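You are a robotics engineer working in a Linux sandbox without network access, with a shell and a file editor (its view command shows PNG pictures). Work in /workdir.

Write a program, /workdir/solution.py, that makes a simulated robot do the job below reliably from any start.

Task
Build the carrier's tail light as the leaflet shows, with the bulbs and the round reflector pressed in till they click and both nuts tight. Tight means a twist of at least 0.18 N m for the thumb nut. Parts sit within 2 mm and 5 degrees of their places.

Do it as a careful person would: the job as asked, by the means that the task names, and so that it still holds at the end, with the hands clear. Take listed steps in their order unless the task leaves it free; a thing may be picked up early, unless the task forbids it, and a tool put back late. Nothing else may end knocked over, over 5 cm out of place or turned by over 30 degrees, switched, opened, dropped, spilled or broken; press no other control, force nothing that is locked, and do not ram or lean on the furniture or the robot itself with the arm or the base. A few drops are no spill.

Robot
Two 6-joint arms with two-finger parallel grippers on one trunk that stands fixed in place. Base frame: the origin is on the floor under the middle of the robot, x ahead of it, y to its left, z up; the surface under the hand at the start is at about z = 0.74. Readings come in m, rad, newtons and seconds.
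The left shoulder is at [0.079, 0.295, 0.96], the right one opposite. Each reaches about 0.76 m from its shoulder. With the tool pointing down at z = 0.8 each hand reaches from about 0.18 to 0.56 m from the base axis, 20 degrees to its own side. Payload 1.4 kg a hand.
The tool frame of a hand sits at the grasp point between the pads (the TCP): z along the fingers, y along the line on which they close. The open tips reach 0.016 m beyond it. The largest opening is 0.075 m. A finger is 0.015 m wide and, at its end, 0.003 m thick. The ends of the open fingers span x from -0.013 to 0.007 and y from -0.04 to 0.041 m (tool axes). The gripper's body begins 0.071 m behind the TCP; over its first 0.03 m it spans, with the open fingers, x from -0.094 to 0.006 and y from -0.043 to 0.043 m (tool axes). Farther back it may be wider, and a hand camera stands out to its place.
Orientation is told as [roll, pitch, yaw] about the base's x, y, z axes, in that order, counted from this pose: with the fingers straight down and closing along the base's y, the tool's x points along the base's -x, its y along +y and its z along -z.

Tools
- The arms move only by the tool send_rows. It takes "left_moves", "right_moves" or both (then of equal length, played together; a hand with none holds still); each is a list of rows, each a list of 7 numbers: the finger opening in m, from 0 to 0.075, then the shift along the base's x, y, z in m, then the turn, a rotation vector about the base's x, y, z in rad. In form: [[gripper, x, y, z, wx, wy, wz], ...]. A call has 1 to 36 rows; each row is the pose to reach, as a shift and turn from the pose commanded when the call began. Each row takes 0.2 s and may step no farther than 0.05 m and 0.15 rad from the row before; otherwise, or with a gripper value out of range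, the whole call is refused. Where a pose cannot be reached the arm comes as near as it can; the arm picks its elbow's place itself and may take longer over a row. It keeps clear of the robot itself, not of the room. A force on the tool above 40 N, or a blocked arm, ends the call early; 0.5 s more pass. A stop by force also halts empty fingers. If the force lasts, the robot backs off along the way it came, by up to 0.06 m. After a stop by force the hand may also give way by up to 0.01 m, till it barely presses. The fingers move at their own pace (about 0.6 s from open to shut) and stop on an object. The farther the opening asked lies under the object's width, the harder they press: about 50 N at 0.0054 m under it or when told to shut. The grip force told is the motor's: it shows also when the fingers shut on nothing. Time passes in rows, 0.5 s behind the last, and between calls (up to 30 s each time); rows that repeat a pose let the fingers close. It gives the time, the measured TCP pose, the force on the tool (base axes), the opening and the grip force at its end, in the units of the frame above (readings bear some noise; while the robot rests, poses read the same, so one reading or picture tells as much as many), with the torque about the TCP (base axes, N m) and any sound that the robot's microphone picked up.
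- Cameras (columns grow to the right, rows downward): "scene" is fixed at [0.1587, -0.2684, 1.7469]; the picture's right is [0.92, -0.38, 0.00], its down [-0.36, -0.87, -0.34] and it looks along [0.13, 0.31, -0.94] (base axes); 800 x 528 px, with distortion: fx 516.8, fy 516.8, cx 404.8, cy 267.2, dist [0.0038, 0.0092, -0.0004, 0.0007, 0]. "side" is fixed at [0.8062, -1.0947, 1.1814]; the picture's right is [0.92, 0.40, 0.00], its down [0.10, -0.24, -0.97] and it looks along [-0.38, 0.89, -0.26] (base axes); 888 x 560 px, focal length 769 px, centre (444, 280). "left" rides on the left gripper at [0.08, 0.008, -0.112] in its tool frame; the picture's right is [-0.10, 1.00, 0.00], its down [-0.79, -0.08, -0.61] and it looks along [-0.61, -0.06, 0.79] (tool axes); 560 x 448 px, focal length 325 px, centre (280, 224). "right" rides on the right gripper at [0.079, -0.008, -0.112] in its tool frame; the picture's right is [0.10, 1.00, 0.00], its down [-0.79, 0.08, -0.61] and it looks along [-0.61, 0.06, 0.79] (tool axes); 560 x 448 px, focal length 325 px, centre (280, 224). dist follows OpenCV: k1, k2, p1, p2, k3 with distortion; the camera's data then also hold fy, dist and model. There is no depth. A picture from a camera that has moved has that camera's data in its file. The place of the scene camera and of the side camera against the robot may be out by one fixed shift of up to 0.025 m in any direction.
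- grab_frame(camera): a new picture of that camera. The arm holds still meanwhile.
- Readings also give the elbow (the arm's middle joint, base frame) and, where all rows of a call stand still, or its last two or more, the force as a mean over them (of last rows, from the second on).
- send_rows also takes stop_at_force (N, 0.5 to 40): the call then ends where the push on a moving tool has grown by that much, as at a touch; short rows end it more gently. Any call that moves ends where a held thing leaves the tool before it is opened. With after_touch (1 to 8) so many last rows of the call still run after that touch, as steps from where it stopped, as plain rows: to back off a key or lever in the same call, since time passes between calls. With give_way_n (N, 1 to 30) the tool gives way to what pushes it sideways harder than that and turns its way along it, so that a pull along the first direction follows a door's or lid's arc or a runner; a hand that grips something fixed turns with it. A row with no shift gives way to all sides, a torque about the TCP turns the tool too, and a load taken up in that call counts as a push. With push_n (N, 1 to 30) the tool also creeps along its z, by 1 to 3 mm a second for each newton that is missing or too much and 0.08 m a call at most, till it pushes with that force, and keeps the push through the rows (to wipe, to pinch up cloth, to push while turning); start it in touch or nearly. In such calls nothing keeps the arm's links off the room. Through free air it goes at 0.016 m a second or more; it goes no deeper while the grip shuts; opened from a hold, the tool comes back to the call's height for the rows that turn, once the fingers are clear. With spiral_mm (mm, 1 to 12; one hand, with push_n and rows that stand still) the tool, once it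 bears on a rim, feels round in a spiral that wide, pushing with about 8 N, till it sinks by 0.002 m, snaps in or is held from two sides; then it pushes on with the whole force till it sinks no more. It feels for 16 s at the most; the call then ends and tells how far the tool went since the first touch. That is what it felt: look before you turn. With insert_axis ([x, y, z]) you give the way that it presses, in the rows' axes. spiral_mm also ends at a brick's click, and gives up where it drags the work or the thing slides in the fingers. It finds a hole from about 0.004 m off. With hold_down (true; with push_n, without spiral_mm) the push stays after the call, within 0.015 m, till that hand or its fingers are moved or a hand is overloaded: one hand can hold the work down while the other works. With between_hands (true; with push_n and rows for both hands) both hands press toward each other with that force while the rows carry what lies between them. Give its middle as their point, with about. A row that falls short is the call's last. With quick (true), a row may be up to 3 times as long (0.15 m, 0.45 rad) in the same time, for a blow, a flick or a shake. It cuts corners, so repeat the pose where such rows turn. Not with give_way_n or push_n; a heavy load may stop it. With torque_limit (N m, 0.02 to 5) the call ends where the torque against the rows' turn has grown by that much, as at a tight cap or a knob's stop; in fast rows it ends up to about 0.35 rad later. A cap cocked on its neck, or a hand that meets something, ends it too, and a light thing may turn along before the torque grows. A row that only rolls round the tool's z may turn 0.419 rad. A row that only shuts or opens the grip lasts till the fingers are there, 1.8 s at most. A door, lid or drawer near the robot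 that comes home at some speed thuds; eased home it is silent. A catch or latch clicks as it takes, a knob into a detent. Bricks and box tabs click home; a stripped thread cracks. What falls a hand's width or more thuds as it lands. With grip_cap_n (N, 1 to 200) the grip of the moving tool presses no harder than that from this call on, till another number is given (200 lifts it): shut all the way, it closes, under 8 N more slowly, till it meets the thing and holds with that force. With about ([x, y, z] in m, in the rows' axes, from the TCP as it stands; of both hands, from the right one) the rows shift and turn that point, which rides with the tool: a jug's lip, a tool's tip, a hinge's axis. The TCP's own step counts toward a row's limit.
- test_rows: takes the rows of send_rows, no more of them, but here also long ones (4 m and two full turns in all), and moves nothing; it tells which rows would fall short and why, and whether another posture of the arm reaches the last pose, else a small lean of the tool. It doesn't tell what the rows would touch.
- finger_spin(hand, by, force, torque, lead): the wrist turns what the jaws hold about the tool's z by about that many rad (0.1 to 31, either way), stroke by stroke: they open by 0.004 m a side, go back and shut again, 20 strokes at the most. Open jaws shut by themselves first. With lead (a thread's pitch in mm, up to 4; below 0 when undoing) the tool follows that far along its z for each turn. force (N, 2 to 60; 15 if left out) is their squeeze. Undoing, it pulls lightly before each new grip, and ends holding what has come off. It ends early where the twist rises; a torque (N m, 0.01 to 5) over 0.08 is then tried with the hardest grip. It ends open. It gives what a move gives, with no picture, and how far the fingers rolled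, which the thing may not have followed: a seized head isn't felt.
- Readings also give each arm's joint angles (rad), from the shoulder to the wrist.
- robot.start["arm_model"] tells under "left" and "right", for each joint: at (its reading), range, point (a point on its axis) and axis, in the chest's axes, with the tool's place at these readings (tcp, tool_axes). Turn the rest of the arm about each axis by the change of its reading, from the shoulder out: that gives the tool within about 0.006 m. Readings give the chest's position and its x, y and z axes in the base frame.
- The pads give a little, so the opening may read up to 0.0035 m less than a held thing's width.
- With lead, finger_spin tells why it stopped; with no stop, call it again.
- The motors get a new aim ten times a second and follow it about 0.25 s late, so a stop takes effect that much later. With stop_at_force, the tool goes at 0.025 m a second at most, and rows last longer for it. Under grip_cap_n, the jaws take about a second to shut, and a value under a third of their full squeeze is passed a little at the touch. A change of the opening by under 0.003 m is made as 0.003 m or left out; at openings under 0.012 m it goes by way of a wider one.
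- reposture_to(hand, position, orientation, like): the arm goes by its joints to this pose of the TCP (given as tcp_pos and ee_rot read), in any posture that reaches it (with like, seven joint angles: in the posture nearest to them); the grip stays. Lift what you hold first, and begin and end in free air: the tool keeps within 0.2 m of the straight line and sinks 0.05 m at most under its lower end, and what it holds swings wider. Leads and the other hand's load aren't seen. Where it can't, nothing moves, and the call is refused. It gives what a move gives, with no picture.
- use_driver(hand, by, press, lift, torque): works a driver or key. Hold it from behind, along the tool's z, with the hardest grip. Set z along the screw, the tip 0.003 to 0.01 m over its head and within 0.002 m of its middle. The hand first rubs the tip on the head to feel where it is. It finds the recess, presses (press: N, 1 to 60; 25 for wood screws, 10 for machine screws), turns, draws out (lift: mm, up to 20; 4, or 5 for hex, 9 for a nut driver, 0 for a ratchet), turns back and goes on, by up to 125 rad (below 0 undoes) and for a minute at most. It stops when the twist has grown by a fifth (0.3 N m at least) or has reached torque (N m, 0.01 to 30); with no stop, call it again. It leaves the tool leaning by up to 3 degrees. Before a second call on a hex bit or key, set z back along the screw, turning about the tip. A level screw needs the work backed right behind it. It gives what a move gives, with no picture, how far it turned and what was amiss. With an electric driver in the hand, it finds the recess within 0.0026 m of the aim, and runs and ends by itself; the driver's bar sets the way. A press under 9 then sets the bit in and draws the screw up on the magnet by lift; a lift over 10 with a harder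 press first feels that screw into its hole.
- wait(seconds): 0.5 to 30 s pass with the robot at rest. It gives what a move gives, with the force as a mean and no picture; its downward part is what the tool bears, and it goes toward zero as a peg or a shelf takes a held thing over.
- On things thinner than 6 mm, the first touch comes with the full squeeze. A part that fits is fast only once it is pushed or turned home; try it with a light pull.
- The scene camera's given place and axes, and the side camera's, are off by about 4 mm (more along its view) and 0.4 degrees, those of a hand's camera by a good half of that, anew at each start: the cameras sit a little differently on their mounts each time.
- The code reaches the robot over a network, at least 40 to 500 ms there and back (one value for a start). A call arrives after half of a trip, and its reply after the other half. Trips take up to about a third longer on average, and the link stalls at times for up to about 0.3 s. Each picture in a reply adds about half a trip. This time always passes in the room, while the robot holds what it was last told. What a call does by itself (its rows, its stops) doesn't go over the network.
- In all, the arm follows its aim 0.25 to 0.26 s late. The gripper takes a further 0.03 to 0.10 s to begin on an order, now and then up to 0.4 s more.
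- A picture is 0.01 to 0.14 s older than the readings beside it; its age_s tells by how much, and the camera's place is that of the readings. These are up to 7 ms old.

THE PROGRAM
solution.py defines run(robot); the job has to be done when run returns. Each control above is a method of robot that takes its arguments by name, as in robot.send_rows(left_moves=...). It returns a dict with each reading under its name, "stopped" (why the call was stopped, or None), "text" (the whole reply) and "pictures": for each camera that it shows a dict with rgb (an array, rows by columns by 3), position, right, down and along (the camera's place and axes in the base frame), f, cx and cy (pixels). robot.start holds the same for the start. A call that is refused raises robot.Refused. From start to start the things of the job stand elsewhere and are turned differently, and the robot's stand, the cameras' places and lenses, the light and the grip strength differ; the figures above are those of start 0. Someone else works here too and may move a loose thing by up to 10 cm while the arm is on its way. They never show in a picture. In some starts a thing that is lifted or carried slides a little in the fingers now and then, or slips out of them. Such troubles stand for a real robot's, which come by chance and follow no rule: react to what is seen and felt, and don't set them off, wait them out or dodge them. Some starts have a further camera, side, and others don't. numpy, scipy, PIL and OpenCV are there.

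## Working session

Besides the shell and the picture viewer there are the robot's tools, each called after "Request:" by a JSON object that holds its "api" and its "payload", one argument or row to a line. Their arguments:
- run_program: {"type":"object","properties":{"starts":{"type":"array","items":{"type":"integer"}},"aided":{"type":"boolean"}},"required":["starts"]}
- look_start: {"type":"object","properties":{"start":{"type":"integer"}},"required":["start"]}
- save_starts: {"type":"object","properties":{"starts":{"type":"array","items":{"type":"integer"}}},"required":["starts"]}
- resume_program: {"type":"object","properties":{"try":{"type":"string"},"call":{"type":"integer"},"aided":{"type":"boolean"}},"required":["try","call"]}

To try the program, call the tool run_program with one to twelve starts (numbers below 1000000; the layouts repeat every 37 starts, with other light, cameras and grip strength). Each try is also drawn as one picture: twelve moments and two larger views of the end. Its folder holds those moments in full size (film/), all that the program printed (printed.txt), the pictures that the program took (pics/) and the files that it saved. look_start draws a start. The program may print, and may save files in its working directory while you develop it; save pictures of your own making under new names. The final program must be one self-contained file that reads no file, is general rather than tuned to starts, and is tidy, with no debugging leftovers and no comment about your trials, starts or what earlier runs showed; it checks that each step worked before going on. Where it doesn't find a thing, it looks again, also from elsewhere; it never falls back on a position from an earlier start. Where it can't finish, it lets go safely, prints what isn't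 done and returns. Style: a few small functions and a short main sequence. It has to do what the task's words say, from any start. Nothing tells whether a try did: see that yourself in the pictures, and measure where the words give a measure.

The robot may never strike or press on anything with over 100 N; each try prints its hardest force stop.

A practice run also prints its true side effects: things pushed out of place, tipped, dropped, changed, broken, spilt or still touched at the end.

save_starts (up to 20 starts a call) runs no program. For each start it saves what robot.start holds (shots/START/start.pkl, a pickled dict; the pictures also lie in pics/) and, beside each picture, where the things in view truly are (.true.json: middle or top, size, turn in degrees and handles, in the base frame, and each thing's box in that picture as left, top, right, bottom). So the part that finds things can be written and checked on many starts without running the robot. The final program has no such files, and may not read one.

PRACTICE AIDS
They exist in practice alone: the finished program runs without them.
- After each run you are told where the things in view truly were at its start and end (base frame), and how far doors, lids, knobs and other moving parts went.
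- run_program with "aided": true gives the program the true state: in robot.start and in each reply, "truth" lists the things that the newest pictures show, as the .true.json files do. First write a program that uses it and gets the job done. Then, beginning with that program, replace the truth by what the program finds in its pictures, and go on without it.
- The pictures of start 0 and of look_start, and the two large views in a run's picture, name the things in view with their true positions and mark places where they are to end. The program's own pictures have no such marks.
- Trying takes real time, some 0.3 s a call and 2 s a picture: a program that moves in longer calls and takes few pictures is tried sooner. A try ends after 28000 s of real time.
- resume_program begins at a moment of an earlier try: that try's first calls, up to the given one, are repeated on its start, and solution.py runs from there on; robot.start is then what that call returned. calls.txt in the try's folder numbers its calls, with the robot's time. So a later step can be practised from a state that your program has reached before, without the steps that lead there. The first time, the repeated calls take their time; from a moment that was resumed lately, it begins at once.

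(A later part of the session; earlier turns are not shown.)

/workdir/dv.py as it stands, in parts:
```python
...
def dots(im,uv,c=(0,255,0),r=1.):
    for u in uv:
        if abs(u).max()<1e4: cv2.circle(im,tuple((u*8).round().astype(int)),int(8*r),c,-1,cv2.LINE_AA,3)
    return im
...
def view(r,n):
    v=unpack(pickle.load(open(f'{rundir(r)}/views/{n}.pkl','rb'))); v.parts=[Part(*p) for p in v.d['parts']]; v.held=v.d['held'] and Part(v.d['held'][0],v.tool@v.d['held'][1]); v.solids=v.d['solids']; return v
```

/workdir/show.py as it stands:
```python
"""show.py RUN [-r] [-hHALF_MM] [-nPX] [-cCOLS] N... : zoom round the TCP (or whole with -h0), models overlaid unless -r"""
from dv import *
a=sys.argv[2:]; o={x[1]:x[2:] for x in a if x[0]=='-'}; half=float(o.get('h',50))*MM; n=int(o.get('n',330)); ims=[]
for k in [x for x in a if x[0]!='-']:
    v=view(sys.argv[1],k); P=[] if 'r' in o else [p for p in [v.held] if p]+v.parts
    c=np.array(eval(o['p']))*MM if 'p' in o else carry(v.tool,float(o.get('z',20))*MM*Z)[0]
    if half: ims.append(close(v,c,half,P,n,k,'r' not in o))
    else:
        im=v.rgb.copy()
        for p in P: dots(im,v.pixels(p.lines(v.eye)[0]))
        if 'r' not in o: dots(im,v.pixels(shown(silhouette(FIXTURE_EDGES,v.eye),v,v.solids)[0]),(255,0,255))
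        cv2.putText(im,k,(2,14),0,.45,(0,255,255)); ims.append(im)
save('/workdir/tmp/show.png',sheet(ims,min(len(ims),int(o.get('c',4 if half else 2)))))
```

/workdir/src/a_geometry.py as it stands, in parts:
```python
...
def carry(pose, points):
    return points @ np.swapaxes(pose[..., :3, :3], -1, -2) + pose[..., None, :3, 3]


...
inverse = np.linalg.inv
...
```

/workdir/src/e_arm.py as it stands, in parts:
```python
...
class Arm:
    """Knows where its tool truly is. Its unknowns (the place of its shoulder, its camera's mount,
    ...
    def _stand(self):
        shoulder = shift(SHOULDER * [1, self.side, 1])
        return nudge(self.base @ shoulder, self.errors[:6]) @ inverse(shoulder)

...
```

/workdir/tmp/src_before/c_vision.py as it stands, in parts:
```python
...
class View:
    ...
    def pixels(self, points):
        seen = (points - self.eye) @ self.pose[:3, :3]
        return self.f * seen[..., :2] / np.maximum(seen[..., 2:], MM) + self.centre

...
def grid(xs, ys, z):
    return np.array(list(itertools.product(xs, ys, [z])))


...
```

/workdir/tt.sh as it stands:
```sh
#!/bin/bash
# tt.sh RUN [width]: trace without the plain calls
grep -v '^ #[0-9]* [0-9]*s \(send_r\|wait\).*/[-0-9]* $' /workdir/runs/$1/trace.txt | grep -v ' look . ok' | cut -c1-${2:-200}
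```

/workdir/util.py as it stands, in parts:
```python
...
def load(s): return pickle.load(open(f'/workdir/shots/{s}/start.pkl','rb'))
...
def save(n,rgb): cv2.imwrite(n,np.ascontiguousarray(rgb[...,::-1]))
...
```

Request:
{"api": "run_program", "payload": {
  "starts": [122,145,127,128,129,132,133,134,135,136],
  "aided": true
}}

```text
start 122: the program ran to its end; ended at 2158 s after 1575 calls; force stops 0; side effects: none; picture: runs/043_start122/film.png
truly, at the start (base frame, m): reflector cup middle [0.58, 0.233, 0.76], turned 157.0 degrees; orange lens middle [0.399, 0.201, 0.773], turned 73.0 degrees; reflector cup middle [0.664, 0.262, 0.751], turned -179.0 degrees; red lens middle [0.297, 0.014, 0.773], turned 170.0 degrees; reflector cup middle [0.491, 0.272, 0.76], turned -90.0 degrees; red lens middle [0.335, -0.371, 0.77], turned -179.0 degrees; reflector cup middle [0.332, -0.058, 0.76], turned 113.0 degrees; white lens middle [0.323, -0.18, 0.773], turned 137.0 degrees; reflector cup middle [0.392, 0.291, 0.76], turned 53.0 degrees; red lens middle [0.319, 0.284, 0.773], turned 22.0 degrees; lens bezel middle [0.57, -0.03, 0.763], turned -90.0 degrees; push-fit bulb middle [0.658, -0.321, 0.749], turned -6.0 degrees; push-fit bulb middle [0.606, -0.319, 0.758], turned -174.0 degrees; push-fit bulb middle [0.5, -0.34, 0.767], turned -90.0 degrees; push-fit bulb middle [0.47, -0.304, 0.758], turned 63.0 degrees; push-fit bulb middle [0.329, -0.284, 0.758], turned 122.0 degrees
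truly, at the end (base frame, m): reflector cup middle [0.473, -0.03, 0.78], turned 117.0 degrees; orange lens middle [0.473, 0.082, 0.787], turned 169.0 degrees; reflector cup middle [0.474, -0.085, 0.78], turned 132.0 degrees; red lens middle [0.473, -0.142, 0.787], turned -163.0 degrees; reflector cup middle [0.473, 0.026, 0.78], turned -120.0 degrees; red lens middle [0.473, -0.03, 0.787], turned 126.0 degrees; reflector cup middle [0.472, -0.141, 0.78], turned 125.0 degrees; white lens middle [0.473, -0.085, 0.787], turned -129.0 degrees; reflector cup middle [0.473, 0.083, 0.78], turned 142.0 degrees; red lens middle [0.473, 0.027, 0.787], turned 95.0 degrees; lens bezel middle [0.473, -0.029, 0.77], turned -90.0 degrees; push-fit bulb middle [0.473, -0.029, 0.787], turned 161.0 degrees; push-fit bulb middle [0.474, 0.083, 0.787], turned 127.0 degrees; push-fit bulb middle [0.473, -0.141, 0.787], turned -69.0 degrees; push-fit bulb middle [0.473, 0.027, 0.787], turned 159.0 degrees; push-fit bulb middle [0.473, -0.085, 0.787], turned -86.0 degrees
trying again: the bulb did not click
nut tightened with 0.40 N m
nut tightened with 0.34 N m
the tail light is built

start 145: the program ran to its end; ended at 2763 s after 1791 calls; force stops 0; side effects: none; picture: runs/043_start145/film.png
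truly, at the start (base frame, m): reflector cup middle [0.516, 0.261, 0.76], turned 95.0 degrees; orange lens middle [0.43, 0.218, 0.773], turned 92.0 degrees; reflector cup middle [0.634, 0.218, 0.751], turned 179.0 degrees; red lens middle [0.315, 0.058, 0.773], turned -118.0 degrees; reflector cup middle [0.346, 0.321, 0.757], turned -172.0 degrees; red lens middle [0.308, -0.251, 0.773], turned 8.0 degrees; reflector cup middle [0.431, 0.311, 0.756], turned 64.0 degrees; white lens middle [0.312, -0.129, 0.773], turned -76.0 degrees; reflector cup middle [0.333, -0.044, 0.76], turned -14.0 degrees; red lens middle [0.329, 0.236, 0.773], turned -90.0 degrees; lens bezel middle [0.57, -0.03, 0.763], turned -90.0 degrees; push-fit bulb middle [0.532, -0.248, 0.759], turned -49.0 degrees; push-fit bulb middle [0.571, -0.337, 0.759], turned 101.0 degrees; push-fit bulb middle [0.634, -0.265, 0.749], turned 1.0 degrees; push-fit bulb middle [0.284, -0.184, 0.758], turned 66.0 degrees; push-fit bulb middle [0.378, -0.348, 0.758], turned -54.0 degrees
truly, at the end (base frame, m): reflector cup middle [0.473, 0.082, 0.78], turned 75.0 degrees; orange lens middle [0.474, 0.082, 0.787], turned 171.0 degrees; reflector cup middle [0.474, -0.029, 0.78], turned 148.0 degrees; red lens middle [0.474, -0.029, 0.787], turned 18.0 degrees; red lens middle [0.474, -0.141, 0.787], turned 86.0 degrees; reflector cup middle [0.473, 0.026, 0.78], turned -19.0 degrees; white lens middle [0.474, -0.085, 0.787], turned -158.0 degrees; reflector cup middle [0.474, -0.141, 0.78], turned -13.0 degrees; red lens middle [0.474, 0.026, 0.787], turned 140.0 degrees; lens bezel middle [0.474, -0.029, 0.77], turned -90.0 degrees; push-fit bulb middle [0.474, -0.03, 0.787], turned -144.0 degrees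; push-fit bulb middle [0.474, -0.142, 0.787], turned -3.0 degrees; push-fit bulb middle [0.474, 0.026, 0.787], turned -87.0 degrees; push-fit bulb middle [0.474, -0.086, 0.787], turned 127.0 degrees; push-fit bulb middle [0.474, 0.082, 0.787], turned -34.0 degrees; thumb nut middle [0.474, -0.198, 0.784], turned -1.0 degrees
trying again: the bulb did not click
trying again: the bulb did not click
trying again: stopped in row 18 (right hand): the held thing left the tool; the commanded pose is now the measured one
nut tightened with 0.37 N m
nut tightened with 0.37 N m
the tail light is built

start 127: the program ran to its end; ended at 2307 s after 1563 calls; force stops 0; side effects: none; picture: runs/043_start127/film.png
truly, at the start (base frame, m): reflector cup middle [0.597, 0.233, 0.76], turned 71.0 degrees; orange lens middle [0.326, 0.059, 0.773], turned -40.0 degrees; reflector cup middle [0.596, 0.16, 0.76], turned -25.0 degrees; red lens middle [0.325, -0.052, 0.773], turned 6.0 degrees; reflector cup middle [0.33, 0.137, 0.76], turned 44.0 degrees; red lens middle [0.335, -0.234, 0.773], turned -92.0 degrees; reflector cup middle [0.491, 0.154, 0.76], turned -90.0 degrees; white lens middle [0.298, -0.397, 0.773], turned -139.0 degrees; reflector cup middle [0.427, 0.164, 0.76], turned 13.0 degrees; red lens middle [0.313, 0.215, 0.773], turned -46.0 degrees; lens bezel middle [0.57, -0.08, 0.763], turned -90.0 degrees; push-fit bulb middle [0.629, -0.363, 0.749], turned -25.0 degrees; push-fit bulb middle [0.5, -0.348, 0.767], turned -90.0 degrees; push-fit bulb middle [0.641, -0.246, 0.749], turned -52.0 degrees; push-fit bulb middle [0.316, -0.128, 0.758], turned 53.0 degrees; push-fit bulb middle [0.35, -0.176, 0.758], turned -90.0 degrees
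truly, at the end (base frame, m): reflector cup middle [0.473, -0.079, 0.78], turned 39.0 degrees; orange lens middle [0.474, 0.033, 0.787], turned 90.0 degrees; reflector cup middle [0.473, -0.136, 0.78], turned -56.0 degrees; red lens middle [0.473, -0.191, 0.787], turned 40.0 degrees; reflector cup middle [0.472, -0.191, 0.78], turned -37.0 degrees; red lens middle [0.473, -0.079, 0.787], turned 3.0 degrees; reflector cup middle [0.473, -0.023, 0.78], turned -131.0 degrees; white lens middle [0.473, -0.135, 0.787], turned -149.0 degrees; reflector cup middle [0.473, 0.033, 0.78], turned -117.0 degrees; red lens middle [0.473, -0.023, 0.787], turned 54.0 degrees; lens bezel middle [0.473, -0.078, 0.77], turned -90.0 degrees; push-fit bulb middle [0.473, -0.023, 0.787], turned 94.0 degrees; push-fit bulb middle [0.473, -0.191, 0.787], turned -91.0 degrees; push-fit bulb middle [0.473, -0.079, 0.787], turned 35.0 degrees; push-fit bulb middle [0.473, -0.135, 0.787], turned 85.0 degrees; thumb nut middle [0.473, 0.089, 0.784], turned 146.0 degrees
nut tightened with 0.39 N m
trying again: stopped in row 15 (left hand): the held thing left the tool; the commanded pose is now the measured one
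nut tightened with 0.36 N m
the tail light is built

start 128: the program ran to its end; ended at 2197 s after 1676 calls; force stops 0; side effects: none; picture: runs/043_start128/film.png
truly, at the start (base frame, m): reflector cup middle [0.64, 0.202, 0.751], turned 129.0 degrees; orange lens middle [0.299, 0.158, 0.773], turned 153.0 degrees; reflector cup middle [0.496, 0.242, 0.76], turned 176.0 degrees; red lens middle [0.229, 0.018, 0.773], turned -90.0 degrees; reflector cup middle [0.229, 0.209, 0.76], turned -165.0 degrees; red lens middle [0.209, -0.418, 0.772], turned 107.0 degrees; reflector cup middle [0.387, 0.195, 0.76], turned -54.0 degrees; white lens middle [0.209, -0.192, 0.773], turned 78.0 degrees; reflector cup middle [0.318, 0.263, 0.757], turned -15.0 degrees; red lens middle [0.234, -0.059, 0.773], turned 104.0 degrees; lens bezel middle [0.47, -0.08, 0.763], turned -90.0 degrees; push-fit bulb middle [0.547, -0.289, 0.749], turned 7.0 degrees; push-fit bulb middle [0.538, -0.373, 0.749], turned 35.0 degrees; push-fit bulb middle [0.566, -0.347, 0.749], turned 131.0 degrees; push-fit bulb middle [0.286, -0.434, 0.75], turned -89.0 degrees; push-fit bulb middle [0.212, -0.31, 0.758], turned 16.0 degrees
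truly, at the end (base frame, m): reflector cup middle [0.373, -0.135, 0.78], turned 89.0 degrees; orange lens middle [0.373, 0.033, 0.787], turned 140.0 degrees; reflector cup middle [0.372, -0.08, 0.78], turned 132.0 degrees; red lens middle [0.373, -0.191, 0.787], turned -168.0 degrees; reflector cup middle [0.373, 0.032, 0.78], turned 136.0 degrees; red lens middle [0.373, -0.023, 0.787], turned -134.0 degrees; reflector cup middle [0.373, -0.024, 0.78], turned -33.0 degrees; white lens middle [0.373, -0.135, 0.787], turned 107.0 degrees; reflector cup middle [0.373, -0.191, 0.78], turned -130.0 degrees; red lens middle [0.373, -0.079, 0.787], turned 112.0 degrees; lens bezel middle [0.373, -0.08, 0.77], turned -90.0 degrees; push-fit bulb middle [0.373, -0.191, 0.787], turned -31.0 degrees; push-fit bulb middle [0.373, -0.135, 0.787], turned 126.0 degrees; push-fit bulb middle [0.373, -0.079, 0.787], turned -71.0 degrees; push-fit bulb middle [0.373, 0.033, 0.787], turned 127.0 degrees; push-fit bulb middle [0.373, -0.023, 0.787], turned -135.0 degrees
trying again: the bulb sits wrong in the hand
nut tightened with 0.34 N m
trying again: stopped in row 15 (left hand): the held thing left the tool; the commanded pose is now the measured one
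nut tightened with 0.34 N m
the tail light is built

start 129: the program ran to its end; ended at 2760 s after 1803 calls; force stops 0; side effects: none; picture: runs/043_start129/film.png
truly, at the start (base frame, m): reflector cup middle [0.411, 0.289, 0.76], turned 122.0 degrees; orange lens middle [0.229, 0.152, 0.773], turned -90.0 degrees; reflector cup middle [0.524, 0.239, 0.755], turned 51.0 degrees; red lens middle [0.206, -0.032, 0.773], turned 30.0 degrees; reflector cup middle [0.243, 0.312, 0.756], turned 166.0 degrees; red lens middle [0.229, -0.212, 0.773], turned -90.0 degrees; reflector cup middle [0.371, 0.226, 0.76], turned -102.0 degrees; white lens middle [0.229, -0.128, 0.773], turned -90.0 degrees; reflector cup middle [0.315, 0.311, 0.756], turned -10.0 degrees; red lens middle [0.288, 0.224, 0.773], turned 178.0 degrees; lens bezel middle [0.47, -0.03, 0.763], turned -90.0 degrees; push-fit bulb middle [0.549, -0.337, 0.749], turned 34.0 degrees; push-fit bulb middle [0.549, -0.299, 0.75], turned 170.0 degrees; push-fit bulb middle [0.4, -0.34, 0.767], turned -90.0 degrees; push-fit bulb middle [0.195, -0.275, 0.758], turned 12.0 degrees; push-fit bulb middle [0.345, -0.319, 0.767], turned -90.0 degrees
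truly, at the end (base frame, m): reflector cup middle [0.373, 0.083, 0.78], turned 82.0 degrees; orange lens middle [0.229, 0.152, 0.773], turned -90.0 degrees; reflector cup middle [0.373, -0.03, 0.78], turned 10.0 degrees; red lens middle [0.206, -0.032, 0.773], turned 30.0 degrees; reflector cup middle [0.374, -0.086, 0.78], turned 52.0 degrees; red lens middle [0.276, -0.209, 0.773], turned -97.0 degrees; reflector cup middle [0.373, 0.026, 0.78], turned -132.0 degrees; white lens middle [0.229, -0.128, 0.773], turned -90.0 degrees; reflector cup middle [0.373, -0.141, 0.78], turned -134.0 degrees; red lens middle [0.288, 0.224, 0.773], turned 178.0 degrees; lens bezel middle [0.47, -0.03, 0.763], turned -90.0 degrees; push-fit bulb middle [0.373, -0.03, 0.787], turned -3.0 degrees; push-fit bulb middle [0.373, 0.082, 0.787], turned 125.0 degrees; push-fit bulb middle [0.373, -0.142, 0.787], turned -59.0 degrees; push-fit bulb middle [0.195, -0.277, 0.759], turned -68.0 degrees; push-fit bulb middle [0.373, -0.086, 0.787], turned -59.0 degrees
trying again: the bulb is not where it was
trying again: the bulb is not where it was
not done: bulb, lens, lens, lens, lens, lens, bezel, nut, nut, reflector

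start 132: the program ran to its end; ended at 2790 s after 1922 calls; force stops 0; side effects: none; picture: runs/043_start132/film.png
truly, at the start (base frame, m): reflector cup middle [0.634, 0.409, 0.751], turned 140.0 degrees; orange lens middle [0.292, 0.298, 0.773], turned -73.0 degrees; reflector cup middle [0.563, 0.354, 0.76], turned -90.0 degrees; red lens middle [0.328, 0.122, 0.773], turned -160.0 degrees; reflector cup middle [0.491, 0.422, 0.76], turned -90.0 degrees; red lens middle [0.344, 0.02, 0.773], turned 25.0 degrees; reflector cup middle [0.387, 0.442, 0.76], turned 16.0 degrees; white lens middle [0.307, -0.164, 0.773], turned 158.0 degrees; reflector cup middle [0.396, 0.344, 0.76], turned 10.0 degrees; red lens middle [0.294, 0.216, 0.773], turned -80.0 degrees; lens bezel middle [0.57, 0.12, 0.763], turned -90.0 degrees; push-fit bulb middle [0.539, -0.126, 0.758], turned -33.0 degrees; push-fit bulb middle [0.645, -0.144, 0.749], turned -136.0 degrees; push-fit bulb middle [0.5, -0.19, 0.767], turned -90.0 degrees; push-fit bulb middle [0.347, -0.051, 0.759], turned -23.0 degrees; push-fit bulb middle [0.392, -0.096, 0.758], turned 77.0 degrees
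truly, at the end (base frame, m): reflector cup middle [0.473, 0.009, 0.78], turned 91.0 degrees; orange lens middle [0.474, 0.232, 0.787], turned -23.0 degrees; reflector cup middle [0.473, 0.064, 0.78], turned -99.0 degrees; red lens middle [0.473, 0.008, 0.787], turned -49.0 degrees; reflector cup middle [0.474, 0.12, 0.78], turned -131.0 degrees; red lens middle [0.474, 0.176, 0.787], turned 55.0 degrees; reflector cup middle [0.474, 0.176, 0.78], turned -22.0 degrees; white lens middle [0.473, 0.064, 0.787], turned -164.0 degrees; reflector cup middle [0.474, 0.232, 0.78], turned -13.0 degrees; red lens middle [0.474, 0.12, 0.787], turned -150.0 degrees; lens bezel middle [0.474, 0.12, 0.77], turned -90.0 degrees; push-fit bulb middle [0.473, 0.12, 0.787], turned -106.0 degrees; push-fit bulb middle [0.473, 0.064, 0.787], turned 148.0 degrees; push-fit bulb middle [0.473, 0.008, 0.787], turned -55.0 degrees; push-fit bulb middle [0.473, 0.176, 0.787], turned 176.0 degrees; push-fit bulb middle [0.474, 0.232, 0.787], turned -175.0 degrees
trying again: stopped in row 1 (left hand): the held thing left the tool; the commanded pose is now the measured one
nut tightened with 0.34 N m
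trying again: stopped in row 19 (left hand): the held thing left the tool; the commanded pose is now the measured one
trying again: stopped in row 1 (left hand): the held thing left the tool; the commanded pose is now the measured one
nut tightened with 0.39 N m
the tail light is built

start 133: the program ran to its end; ended at 2419 s after 1781 calls; force stops 0; side effects: none; picture: runs/043_start133/film.png
truly, at the start (base frame, m): reflector cup middle [0.518, 0.393, 0.756], turned 152.0 degrees; orange lens middle [0.227, 0.414, 0.77], turned -90.0 degrees; reflector cup middle [0.444, 0.286, 0.76], turned 2.0 degrees; red lens middle [0.219, 0.154, 0.773], turned 68.0 degrees; reflector cup middle [0.391, 0.372, 0.76], turned -90.0 degrees; red lens middle [0.251, -0.132, 0.773], turned 100.0 degrees; reflector cup middle [0.391, 0.304, 0.76], turned -90.0 degrees; white lens middle [0.229, -0.028, 0.773], turned -90.0 degrees; reflector cup middle [0.309, 0.32, 0.76], turned -52.0 degrees; red lens middle [0.238, 0.3, 0.773], turned 72.0 degrees; lens bezel middle [0.47, 0.07, 0.763], turned -90.0 degrees; push-fit bulb middle [0.4, -0.156, 0.767], turned -90.0 degrees; push-fit bulb middle [0.54, -0.196, 0.749], turned -144.0 degrees; push-fit bulb middle [0.426, -0.223, 0.758], turned -65.0 degrees; push-fit bulb middle [0.188, 0.086, 0.758], turned 122.0 degrees; push-fit bulb middle [0.222, -0.194, 0.758], turned -80.0 degrees
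truly, at the end (base frame, m): reflector cup middle [0.373, -0.041, 0.78], turned 86.0 degrees; orange lens middle [0.373, 0.182, 0.787], turned -79.0 degrees; reflector cup middle [0.372, 0.014, 0.78], turned -40.0 degrees; red lens middle [0.373, 0.126, 0.787], turned 58.0 degrees; reflector cup middle [0.373, 0.182, 0.78], turned -114.0 degrees; red lens middle [0.373, -0.042, 0.787], turned 101.0 degrees; reflector cup middle [0.373, 0.126, 0.78], turned -121.0 degrees; white lens middle [0.373, 0.014, 0.787], turned -130.0 degrees; reflector cup middle [0.373, 0.071, 0.78], turned -92.0 degrees; red lens middle [0.373, 0.07, 0.787], turned -19.0 degrees; lens bezel middle [0.373, 0.069, 0.77], turned -90.0 degrees; push-fit bulb middle [0.373, -0.042, 0.787], turned -79.0 degrees; push-fit bulb middle [0.373, 0.014, 0.787], turned 25.0 degrees; push-fit bulb middle [0.373, 0.07, 0.787], turned -113.0 degrees; push-fit bulb middle [0.373, 0.182, 0.787], turned 16.0 degrees; push-fit bulb middle [0.373, 0.126, 0.787], turned 114.0 degrees
trying again: the fingers met something over the bulb
trying again: the bulb is not seen clearly in the hand
nut tightened with 0.34 N m
nut tightened with 0.34 N m
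the tail light is built

start 134: the program ran to its end; ended at 2666 s after 1782 calls; force stops 0; side effects: none; picture: runs/043_start134/film.png
truly, at the start (base frame, m): reflector cup middle [0.601, 0.371, 0.76], turned -145.0 degrees; orange lens middle [0.317, 0.255, 0.773], turned -23.0 degrees; reflector cup middle [0.619, 0.287, 0.757], turned 85.0 degrees; red lens middle [0.295, 0.136, 0.773], turned 26.0 degrees; reflector cup middle [0.441, 0.384, 0.76], turned -92.0 degrees; red lens middle [0.303, -0.062, 0.773], turned 0.0 degrees; reflector cup middle [0.491, 0.304, 0.76], turned -90.0 degrees; white lens middle [0.338, 0.032, 0.773], turned -23.0 degrees; reflector cup middle [0.428, 0.297, 0.76], turned -14.0 degrees; red lens middle [0.322, 0.412, 0.77], turned -30.0 degrees; lens bezel middle [0.57, 0.07, 0.763], turned -90.0 degrees; push-fit bulb middle [0.5, -0.156, 0.767], turned -90.0 degrees; push-fit bulb middle [0.53, -0.192, 0.758], turned -27.0 degrees; push-fit bulb middle [0.635, -0.203, 0.749], turned -131.0 degrees; push-fit bulb middle [0.333, -0.145, 0.758], turned 94.0 degrees; push-fit bulb middle [0.404, -0.282, 0.75], turned 32.0 degrees
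truly, at the end (base frame, m): reflector cup middle [0.473, 0.014, 0.78], turned 176.0 degrees; orange lens middle [0.474, 0.182, 0.787], turned 42.0 degrees; reflector cup middle [0.474, -0.041, 0.78], turned -68.0 degrees; red lens middle [0.474, 0.126, 0.787], turned -30.0 degrees; reflector cup middle [0.473, 0.071, 0.78], turned 137.0 degrees; red lens middle [0.473, -0.042, 0.787], turned -124.0 degrees; reflector cup middle [0.474, 0.126, 0.78], turned -110.0 degrees; white lens middle [0.473, 0.014, 0.787], turned 50.0 degrees; reflector cup middle [0.474, 0.182, 0.78], turned -2.0 degrees; red lens middle [0.473, 0.07, 0.787], turned 22.0 degrees; lens bezel middle [0.474, 0.071, 0.77], turned -90.0 degrees; push-fit bulb middle [0.473, -0.042, 0.787], turned -83.0 degrees; push-fit bulb middle [0.473, 0.014, 0.787], turned 54.0 degrees; push-fit bulb middle [0.473, 0.07, 0.787], turned -178.0 degrees; push-fit bulb middle [0.474, 0.182, 0.787], turned 137.0 degrees; push-fit bulb middle [0.473, 0.126, 0.787], turned 90.0 degrees
trying again: the bulb did not click
nut tightened with 0.34 N m
nut tightened with 0.51 N m
the tail light is built

start 135: the program ran to its end; ended at 2019 s after 1488 calls; force stops 0; side effects: none; picture: runs/043_start135/film.png
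truly, at the start (base frame, m): reflector cup middle [0.574, 0.27, 0.755], turned 45.0 degrees; orange lens middle [0.27, 0.142, 0.773], turned 76.0 degrees; reflector cup middle [0.513, 0.204, 0.76], turned -90.0 degrees; red lens middle [0.288, -0.036, 0.773], turned -82.0 degrees; reflector cup middle [0.395, 0.314, 0.755], turned 96.0 degrees; red lens middle [0.264, -0.27, 0.773], turned -140.0 degrees; reflector cup middle [0.389, 0.197, 0.76], turned -66.0 degrees; white lens middle [0.26, -0.131, 0.773], turned -168.0 degrees; reflector cup middle [0.283, 0.055, 0.76], turned -14.0 degrees; red lens middle [0.261, 0.265, 0.773], turned -3.0 degrees; lens bezel middle [0.52, -0.03, 0.763], turned -90.0 degrees; push-fit bulb middle [0.45, -0.256, 0.767], turned -90.0 degrees; push-fit bulb middle [0.538, -0.301, 0.758], turned 4.0 degrees; push-fit bulb middle [0.494, -0.311, 0.758], turned -96.0 degrees; push-fit bulb middle [0.372, -0.251, 0.758], turned 89.0 degrees; push-fit bulb middle [0.332, -0.415, 0.75], turned -68.0 degrees
truly, at the end (base frame, m): reflector cup middle [0.423, -0.086, 0.78], turned -8.0 degrees; orange lens middle [0.424, 0.082, 0.787], turned 33.0 degrees; reflector cup middle [0.423, 0.026, 0.78], turned -105.0 degrees; red lens middle [0.424, -0.141, 0.787], turned -100.0 degrees; reflector cup middle [0.423, -0.029, 0.78], turned 3.0 degrees; red lens middle [0.424, -0.029, 0.787], turned -42.0 degrees; reflector cup middle [0.423, 0.082, 0.78], turned -20.0 degrees; white lens middle [0.423, -0.085, 0.787], turned -129.0 degrees; reflector cup middle [0.423, -0.142, 0.78], turned -43.0 degrees; red lens middle [0.424, 0.026, 0.787], turned 83.0 degrees; lens bezel middle [0.423, -0.03, 0.77], turned -90.0 degrees; push-fit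 bulb middle [0.423, -0.142, 0.787], turned -71.0 degrees; push-fit bulb middle [0.423, 0.026, 0.787], turned 94.0 degrees; push-fit bulb middle [0.423, 0.082, 0.787], turned -155.0 degrees; push-fit bulb middle [0.423, -0.03, 0.787], turned 62.0 degrees; push-fit bulb middle [0.423, -0.086, 0.787], turned 11.0 degrees
nut tightened with 0.38 N m
nut tightened with 0.35 N m
the tail light is built

start 136: the program ran to its end; ended at 2312 s after 1779 calls; force stops 0; side effects: none; picture: runs/043_start136/film.png
truly, at the start (base frame, m): reflector cup middle [0.647, 0.254, 0.751], turned -64.0 degrees; orange lens middle [0.287, 0.25, 0.773], turned -149.0 degrees; reflector cup middle [0.56, 0.345, 0.757], turned 134.0 degrees; red lens middle [0.279, 0.118, 0.773], turned -90.0 degrees; reflector cup middle [0.441, 0.322, 0.76], turned -90.0 degrees; red lens middle [0.256, 0.023, 0.773], turned -105.0 degrees; reflector cup middle [0.385, 0.243, 0.76], turned -23.0 degrees; white lens middle [0.279, -0.078, 0.773], turned -90.0 degrees; reflector cup middle [0.369, 0.322, 0.76], turned -90.0 degrees; red lens middle [0.305, 0.331, 0.773], turned 17.0 degrees; lens bezel middle [0.52, 0.02, 0.763], turned -90.0 degrees; push-fit bulb middle [0.619, -0.259, 0.75], turned -25.0 degrees; push-fit bulb middle [0.45, -0.248, 0.767], turned -90.0 degrees; push-fit bulb middle [0.492, -0.287, 0.758], turned -79.0 degrees; push-fit bulb middle [0.295, -0.33, 0.749], turned -22.0 degrees; push-fit bulb middle [0.319, -0.173, 0.758], turned -22.0 degrees
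truly, at the end (base frame, m): reflector cup middle [0.423, -0.091, 0.78], turned -117.0 degrees; orange lens middle [0.424, 0.132, 0.787], turned -167.0 degrees; reflector cup middle [0.423, -0.035, 0.78], turned 38.0 degrees; red lens middle [0.424, 0.076, 0.787], turned -128.0 degrees; red lens middle [0.423, -0.092, 0.787], turned -64.0 degrees; white lens middle [0.423, -0.036, 0.787], turned -26.0 degrees; reflector cup middle [0.423, 0.077, 0.78], turned -120.0 degrees; red lens middle [0.423, 0.02, 0.787], turned -82.0 degrees; lens bezel middle [0.424, 0.019, 0.77], turned -90.0 degrees; push-fit bulb middle [0.423, -0.036, 0.787], turned -63.0 degrees; push-fit bulb middle [0.423, -0.092, 0.787], turned -68.0 degrees; push-fit bulb middle [0.423, 0.076, 0.787], turned -145.0 degrees; push-fit bulb middle [0.423, 0.02, 0.787], turned -15.0 degrees; push-fit bulb middle [0.424, 0.132, 0.787], turned -102.0 degrees; thumb nut middle [0.423, -0.148, 0.784], turned -169.0 degrees; thumb nut middle [0.424, 0.188, 0.784], turned -101.0 degrees
trying again: the cup is not where it was
nut tightened with 0.38 N m
nut tightened with 0.44 N m
the tail light is built
```

```bash
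cd /workdir; ./tt.sh 043_start129 | grep -v " look \|step" | cut -c1-220 | awk '/CHECKPOINT .* bulb1/{f=1} f' | head -70
```

```text
CHECKPOINT 711 bulb1 cpu 80
   examined bulb white [-177.8 -246.6 758.7] tilt 88 belief 0.65 moved 2.1 ['bulb[-178.0 -247.0 759.0] t90 z[0.747, 0.77]']
PLAN bulb[-161.1 -239.9 758.2] ax(-67.8 -22.1) white -> bulb[-83.1 -227.7 758.3] ax(10.0 80.0) right cost 9.7 lean 90 width 19 tool z [-0.15, 0.31, -0.94]
   hover belief bulb -0.02 [-175.9 -246.0 758.8]
PRINT trying again: the bulb is not where it was
CHECKPOINT 720 bulb1 cpu 85
   examined bulb white [-177.7 -246.5 758.2] tilt 90 belief 0.62 moved 0.5 ['bulb[-178.0 -247.0 759.0] t90 z[0.747, 0.77]']
   examined lens red [-143.9 -181.8 772.6] tilt 0 belief 0.77 moved 0.4 ['lens[-144.0 -182.0 773.0] t0 z[0.749, 0.797]']
PLAN bulb[-161.0 -239.8 758.2] ax(-68.1 -21.9) white -> bulb[-83.1 -227.7 758.3] ax(10.0 80.0) right cost 10.5 lean 90 width 19 tool z [-0.13, 0.32, -0.94]
   DOUBT lens [-166.8 -1.9 772.6] ['lens[-167.0 -2.0 773.0] t0 z[0.749, 0.797]']
   DOUBT reflector [-154.9 -310.9 758.2] []
   hover belief bulb 0.02 [-177.7 -246.5 758.2]
PRINT trying again: the bulb is not where it was
CHECKPOINT 733 bulb1 cpu 92
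   examined bulb white [-177.7 -246.5 758.6] tilt 90 belief 0.62 moved 0.3 ['bulb[-178.0 -247.0 759.0] t90 z[0.747, 0.77]']
   examined lens red [-143.9 -181.9 772.8] tilt 0 belief 0.78 moved 0.2 ['lens[-144.0 -182.0 773.0] t0 z[0.749, 0.797]']
   examined lens red [-166.9 -2.0 772.9] tilt 0 belief 0.76 moved 0.3 ['lens[-167.0 -2.0 773.0] t0 z[0.749, 0.797]']
PLAN bulb[-161.0 -239.9 758.6] ax(-68.7 -21.3) white -> bulb[-113.1 97.7 758.3] ax(10.0 -80.0) right cost 12.8 lean 90 width 19 tool z [-0.13, 0.32, -0.94]
   examined lens red [-144.0 -181.9 772.9] tilt 0 belief 0.78 moved 0.2 ['lens[-144.0 -182.0 773.0] t0 z[0.749, 0.797]']
PLAN lens[-143.9 -181.9 748.9] ax(-0.2 -0.0) red -> lens[-100.0 -180.0 749.0] ax(0.0 0.0) right cost 1.6 lean 0 width 45 tool z [0.0, 0.0, -1.0]
   hover belief lens 0.78 [-144.3 -182.1 773.0]
   approached [-145.3 -182.5 782.5] miss [0.0 -0.1 0.5]
   in hand lens[-1.8 0.1 45.6] ax(-0.4 -0.1) moved [-0.3 0.0 -0.1] belief 0.70  mid [-140.4 -180.5 804.9] tilt 0 ['lens[-140.0 -180.0 805.0] t1 z[0.78, 0.829]']
   in hand lens[-1.7 0.2 45.5] ax(-0.4 -0.2) moved [0.0 -0.0 -0.2] belief 0.68  mid [-100.6 -179.8 784.6] tilt 0 ['lens[-101.0 -180.0 784.0] t0 z[0.76, 0.808]']
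   approached [-100.0 -180.0 753.0] miss [-0.3 0.3 -2.2]
   touched down from [-0.3 0.3 1.8] miss [-0.4 0.4 0.3] 
CHECKPOINT 776 bulb1 cpu 102
   examined bulb white [-177.8 -246.5 759.1] tilt 89 belief 0.59 moved 0.6 ['bulb[-178.0 -247.0 759.0] t90 z[0.747, 0.77]']
PLAN bulb[-161.1 -239.7 758.9] ax(-67.7 -22.3) white -> bulb[-76.9 -87.7 758.3] ax(-10.0 80.0) right cost 12.7 lean 95 width 19 tool z [-0.22, 0.28, -0.93]
   examined lens red [-100.9 -179.9 773.0] tilt 0 belief 0.75 moved 0.7 ['lens[-101.0 -180.0 773.0] t0 z[0.749, 0.797]']
PLAN lens[-100.9 -179.9 749.0] ax(-0.1 -0.1) red -> lens[-100.0 -180.0 749.0] ax(0.0 0.0) right cost 1.6 lean -10 width 45 tool z [0.16, 0.07, -0.98]
   hover belief lens 0.66 [-101.0 -180.2 773.1]
   approached [-101.2 -180.3 782.5] miss [-0.2 -0.3 -0.0]
   in hand lens[5.0 -0.1 44.2] ax(-10.3 0.2) moved [-0.2 0.0 -0.3] belief 0.58  mid [-99.5 -179.6 805.4] tilt 0 ['lens[-100.0 -179.0 805.0] t0 z[0.781, 0.829]']
   in hand lens[5.1 -0.1 44.0] ax(-10.3 0.2) moved [0.0 0.0 -0.1] belief 0.58  mid [-101.8 -180.7 786.1] tilt 0 ['lens[-101.0 -181.0 786.0] t0 z[0.761, 0.81]']
   approached [-100.0 -180.0 753.0] miss [-0.1 0.2 0.1]
   touched down from [-0.1 0.2 4.1] miss [1.0 0.3 0.6] 
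CHECKPOINT 812 bulb1 cpu 111
   examined bulb white [-177.8 -246.4 758.8] tilt 90 belief 0.59 moved 0.4 ['bulb[-178.0 -247.0 759.0] t90 z[0.747, 0.77]']
PLAN bulb[-161.2 -239.5 758.9] ax(-67.5 -22.5) white -> bulb[-113.1 97.7 758.3] ax(10.0 -80.0) right cost 13.3 lean 90 width 19 tool z [-0.13, 0.32, -0.94]
   examined lens red [-98.7 -179.6 773.1] tilt 0 belief 0.77 moved 0.8 ['lens[-99.0 -180.0 773.0] t0 z[0.749, 0.797]']
PLAN lens[-98.6 -179.6 749.1] ax(-0.2 -0.1) red -> lens[-100.0 -180.0 749.0] ax(0.0 0.0) right cost 1.6 lean -10 width 45 tool z [0.17, 0.06, -0.98]
   hover belief lens 0.65 [-98.8 -179.8 773.2]
   approached [-99.0 -179.9 782.6] miss [-0.1 -0.2 -0.1]
   in hand lens[5.4 -0.2 44.5] ax(-10.3 0.2) moved [-0.2 -0.0 -0.3] belief 0.60  mid [-95.9 -178.7 804.8] tilt 0 ['lens[-96.0 -178.0 805.0] t1 z[0.78, 0.829]']
   in hand lens[5.5 -0.2 44.5] ax(-10.3 0.3) moved [0.0 0.1 -0.0] belief 0.60  mid [-101.2 -181.2 785.4] tilt 0 ['lens[-101.0 -181.0 785.0] t0 z[0.761, 0.809]']
   approached [-100.0 -180.0 753.0] miss [-0.3 0.2 1.1]
   touched down from [-0.3 0.2 5.1] miss [3.3 0.9 0.5] 
CHECKPOINT 848 bulb1 cpu 121
   examined bulb white [-177.9 -246.4 758.7] tilt 89 belief 0.62 moved 0.1 ['bulb[-178.0 -247.0 759.0] t90 z[0.747, 0.77]']
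PLAN bulb[-161.3 -239.5 758.5] ax(-67.5 -22.5) white -> bulb[-113.1 97.7 758.3] ax(10.0 -80.0) right cost 13.2 lean 90 width 19 tool z [-0.14, 0.31, -0.94]
   examined lens red [-98.0 -179.2 772.9] tilt 0 belief 0.77 moved 1.2 ['lens[-98.0 -179.0 773.0] t0 z[0.749, 0.797]']
PLAN lens[-98.0 -179.1 748.9] ax(-0.1 -0.1) red -> lens[-100.0 -180.0 749.0] ax(0.0 0.0) right cost 1.6 lean -10 width 45 tool z [0.16, 0.06, -0.98]
   hover belief lens 0.64 [-97.9 -179.3 772.9]
   approached [-98.1 -179.4 782.3] miss [0.2 0.0 -0.5]
   in hand lens[4.6 -0.3 44.1] ax(-10.1 0.4) moved [-0.1 -0.0 -0.4] belief 0.60  mid [-94.3 -177.9 805.5] tilt 0 ['lens[-94.0 -178.0 805.0] t1 z[0.781, 0.83]']
   in hand lens[4.6 -0.2 44.0] ax(-10.0 0.4) moved [0.1 0.0 -0.2] belief 0.62  mid [-102.2 -181.2 785.7] tilt 0 ['lens[-102.0 -181.0 785.0] t0 z[0.761, 0.809]']
   approached [-100.0 -180.0 753.0] miss [0.3 -0.3 1.2]
   touched down from [0.3 -0.3 5.2] miss [0.8 -0.4 0.2] 
CHECKPOINT 890 bulb1 cpu 131
   examined bulb white [-177.9 -246.8 759.2] tilt 89 belief 0.62 moved 0.7 ['bulb[-178.0 -247.0 759.0] t90 z[0.747, 0.77]']
PLAN bulb[-161.2 -239.9 759.0] ax(-67.6 -22.4) white -> bulb[-76.9 -87.7 758.3] ax(-10.0 80.0) right cost 12.8 lean 95 width 19 tool z [-0.22, 0.28, -0.93]
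   examined lens red [-99.6 -180.4 772.8] tilt 0 belief 0.78 moved 0.8 ['lens[-100.0 -180.0 773.0] t0 z[0.749, 0.797]']
PLAN lens[-99.6 -180.4 748.8] ax(-0.0 -0.1) red -> lens[-100.0 -180.0 749.0] ax(0.0 0.0) right cost 1.6 lean -10 width 45 tool z [0.16, 0.06, -0.98]
   hover belief lens 0.65 [-99.7 -180.6 772.9]
   approached [-99.9 -180.7 782.3] miss [0.0 0.1 -0.8]
   in hand lens[5.2 -0.1 43.6] ax(-10.2 0.3) moved [-0.2 0.0 -0.5] belief 0.57  mid [-96.7 -179.4 805.0] tilt 0 ['lens[-97.0 -179.0 805.0] t1 z[0.78, 0.829]']
   in hand lens[5.3 -0.1 43.4] ax(-10.1 0.3) moved [0.1 0.0 -0.2] belief 0.58  mid [-101.9 -181.6 785.9] tilt 1 ['lens[-102.0 -182.0 786.0] t0 z[0.762, 0.81]']
   approached [-100.0 -180.0 753.0] miss [0.4 0.2 0.6]
   touched down from [0.4 0.2 4.6] miss [1.2 0.4 0.3] 
```

View /workdir/runs/043_start129/film.png

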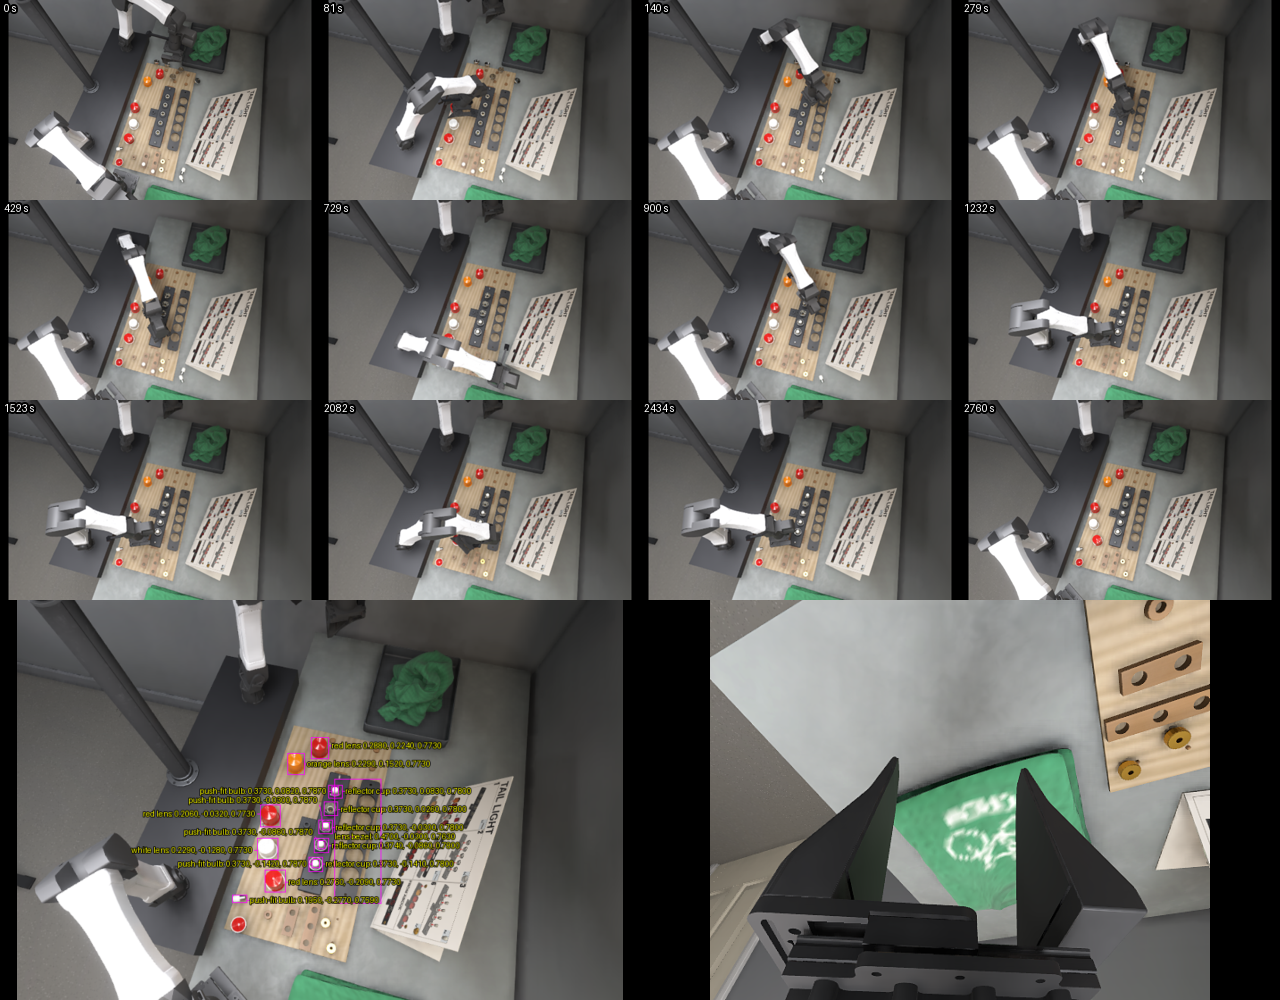

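```bash
cd /workdir && awk '/CHECKPOINT 711/{f=1} /CHECKPOINT 733/{f=0} f' runs/043_start129/trace.txt | cut -c1-200; N=$(awk '/CHECKPOINT 711/{f=1} /CHECKPOINT 733/{f=0} f' runs/043_start129/trace.txt | grep -B3 "hover belief" | grep " look " | sed 's/ #\([0-9]*\).*/\1/'); ./py show.py 043_start129 -h0 $N; grep -h "hover belief" runs/04[13]_*/trace.txt runs/03[269]_*/trace.txt | awk '$4<0.2' | wc -l; grep -h "hover belief" runs/04[13]_*/trace.txt runs/03[269]_*/trace.txt | wc -l
```

```text
CHECKPOINT 711 bulb1 cpu 80
 #712 1067s send_r r n9 [-171.0 -242.6 17.9]  tcp[206.0 -280.4 875.4] F[0.7 0.8 0.3] T-0.02 w0.0/39 
 #713 1069s send_r r n2 [0.0 0.0 0.0]  tcp[203.5 -279.6 876.0] F[-0.1  0.5 -0.6] T-0.05 w74.6/0 
 #714 look r ok tool [-174.6 -254.4 866.3] corr [-0.1 0.4 -0.3] n 116 0.88
 #715 1072s send_r r n11 [-17.5 -14.7 -49.6]  tcp[186.3 -293.9 827.8] F[ 0.3 -0.7  0.9] T-0.02 w74.6/0 
 #716 look r ok tool [-190.4 -268.3 818.1] corr [-0.3 -0.2 -0.0] n 17 1.00
   examined bulb white [-177.8 -246.6 758.7] tilt 88 belief 0.65 moved 2.1 ['bulb[-178.0 -247.0 759.0] t90 z[0.747, 0.77]']
PLAN bulb[-161.1 -239.9 758.2] ax(-67.8 -22.1) white -> bulb[-83.1 -227.7 758.3] ax(10.0 80.0) right cost 9.7 lean 90 width 19 tool z [-0.15, 0.31, -0.94]
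 #717 1081s send_r r n2 [0.0 0.0 0.0]  tcp[185.8 -293.9 827.9] F[-0.5  0.   1.2] T0.00 w26.7/0 
 #718 1083s send_r r n5 [6.1 17.1 -22.0]  tcp[192.3 -278.0 803.7] F[ 1.7  1.  -1.4] T-0.08 w26.7/0 
 #719 look r ok tool [-181.6 -252.3 799.7] corr [-0.3 0.6 0.1] n 179 0.66
   hover belief bulb -0.02 [-175.9 -246.0 758.8]
PRINT trying again: the bulb is not where it was
 #720 1085s send_r r n4 [3.3 -0.3 31.8]  tcp[193.8 -278.5 835.1] F[ 0.7  0.4 -1.8] T0.00 w26.7/0 
CHECKPOINT 720 bulb1 cpu 85
 #721 1087s send_r r n6 [14.8 0.8 37.8]  tcp[210.0 -276.6 873.7] F[-3.8 -1.3  1.9] T0.02 w26.7/0 
 #722 1089s send_r r n2 [0.0 0.0 0.0]  tcp[210.1 -276.9 873.6] F[ 0.4  0.1 -0.4] T0.00 w74.9/0 
 #723 look r ok tool [-164.0 -247.7 865.7] corr [-0.1 -0.2 0.3] n 101 0.83
 #724 1091s send_r r n4 [-22.3 -19.4 -47.5]  tcp[188.3 -296.5 827.2] F[-0.3  1.   0.9] T0.01 w74.9/0 
 #725 look r ok tool [-188.1 -270.6 817.7] corr [-0.2 -0.0 -0.1] n 19 1.00
   examined bulb white [-177.7 -246.5 758.2] tilt 90 belief 0.62 moved 0.5 ['bulb[-178.0 -247.0 759.0] t90 z[0.747, 0.77]']
 #726 1094s send_r r n5 [34.0 76.5 17.7]  tcp[220.4 -220.3 844.9] F[-0.8 -0.3  1.9] T0.08 w74.9/0 
 #727 look r ok tool [-153.6 -189.6 835.7] corr [0.1 -0.2 -0.2] n 102 1.00
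 #728 1097s send_r r n10 [14.7 27.7 0.1]  tcp[236.4 -192.0 845.0] F[-4.  -0.2  1.8] T0.12 w74.9/0 
 #729 look r ok tool [-141.4 -163.2 834.5] corr [-0.3 0.2 0.2] n 69 0.94
   examined lens red [-143.9 -181.8 772.6] tilt 0 belief 0.77 moved 0.4 ['lens[-144.0 -182.0 773.0] t0 z[0.749, 0.797]']
PLAN bulb[-161.0 -239.8 758.2] ax(-68.1 -21.9) white -> bulb[-83.1 -227.7 758.3] ax(10.0 80.0) right cost 10.5 lean 90 width 19 tool z [-0.13, 0.32, -0.94]
 #730 1106s send_r r n2 [0.0 0.0 0.0]  tcp[235.8 -191.9 844.3] F[-0.1 -0.1  0.7] T0.00 w24.1/0 
 #731 1111s send_r r n20 [-49.6 -87.0 -42.0]  tcp[186.7 -279.7 802.7] F[ 0.5 -0.2  0.8] T0.01 w24.1/0 
 #732 look r ok tool [-187.5 -254.3 799.0] corr [-0.4 0.1 0.1] n 183 0.62
   DOUBT lens [-166.8 -1.9 772.6] ['lens[-167.0 -2.0 773.0] t0 z[0.749, 0.797]']
   DOUBT reflector [-154.9 -310.9 758.2] []
   hover belief bulb 0.02 [-177.7 -246.5 758.2]
PRINT trying again: the bulb is not where it was
 #733 1114s send_r r n4 [3.5 -0.4 31.9]  tcp[188.9 -279.7 832.6] F[ 1.1 -0.6 -2.8] T0.02 w24.1/0 
28
1334
```

View /workdir/tmp/show.png

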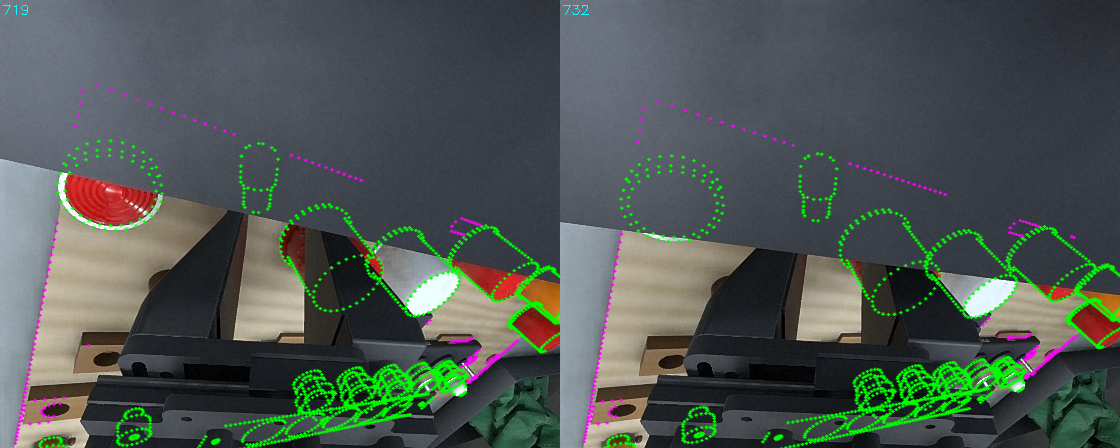

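```bash
cd /workdir && cat > tmp/tk.py <<'E'
from dv import *
def arms_of(run):
    d=pickle.load(open(sorted(glob.glob(f'runs/{run}/ck/*.pkl'))[0],'rb'))[1]
    out={}
    for a in d['arms']:
        arm=Arm.__new__(Arm); vars(arm).update(a); out[arm.name]=arm
    return out
ims=[]
for run in ('043_start129','043_start128','043_start133','041_start78','041_start64'):
    A=arms_of(run); c=[]
    for f in glob.glob(f'runs/{run}/views/*.pkl'):
        d=pickle.load(open(f,'rb')); arm=A[d['arm']]; arm.errors=d['errors']; e=carry(inverse(arm._stand()),d['pose'][:3,3])[0]
        if d['located'] and e[0]<.15: c.append((e[2],int(f.split('/')[-1][:-4])))
    for z,n in sorted(c)[:4:2]:
        v=view(run,n); arm=A[v.d['arm']]; arm.errors=v.d['errors']; im=v.rgb.copy()
        for zz,col in((.855,(0,255,0)),(.845,(255,255,0))):
            P=carry(arm._stand(),grid([.152],np.linspace(-.426,.426,300),zz)); P=P[(P-v.eye)@v.pose[:3,2]>.01]; dots(im,v.pixels(P),col)
        cv2.putText(im,'%s %d z%.3f'%(run,n,z),(2,14),0,.45,(0,255,255)); ims.append(cv2.resize(im,None,fx=.7,fy=.7))
save('tmp/show.png',sheet(ims[:8],4))
E
./py tmp/tk.py
```

```text
(no output)
```

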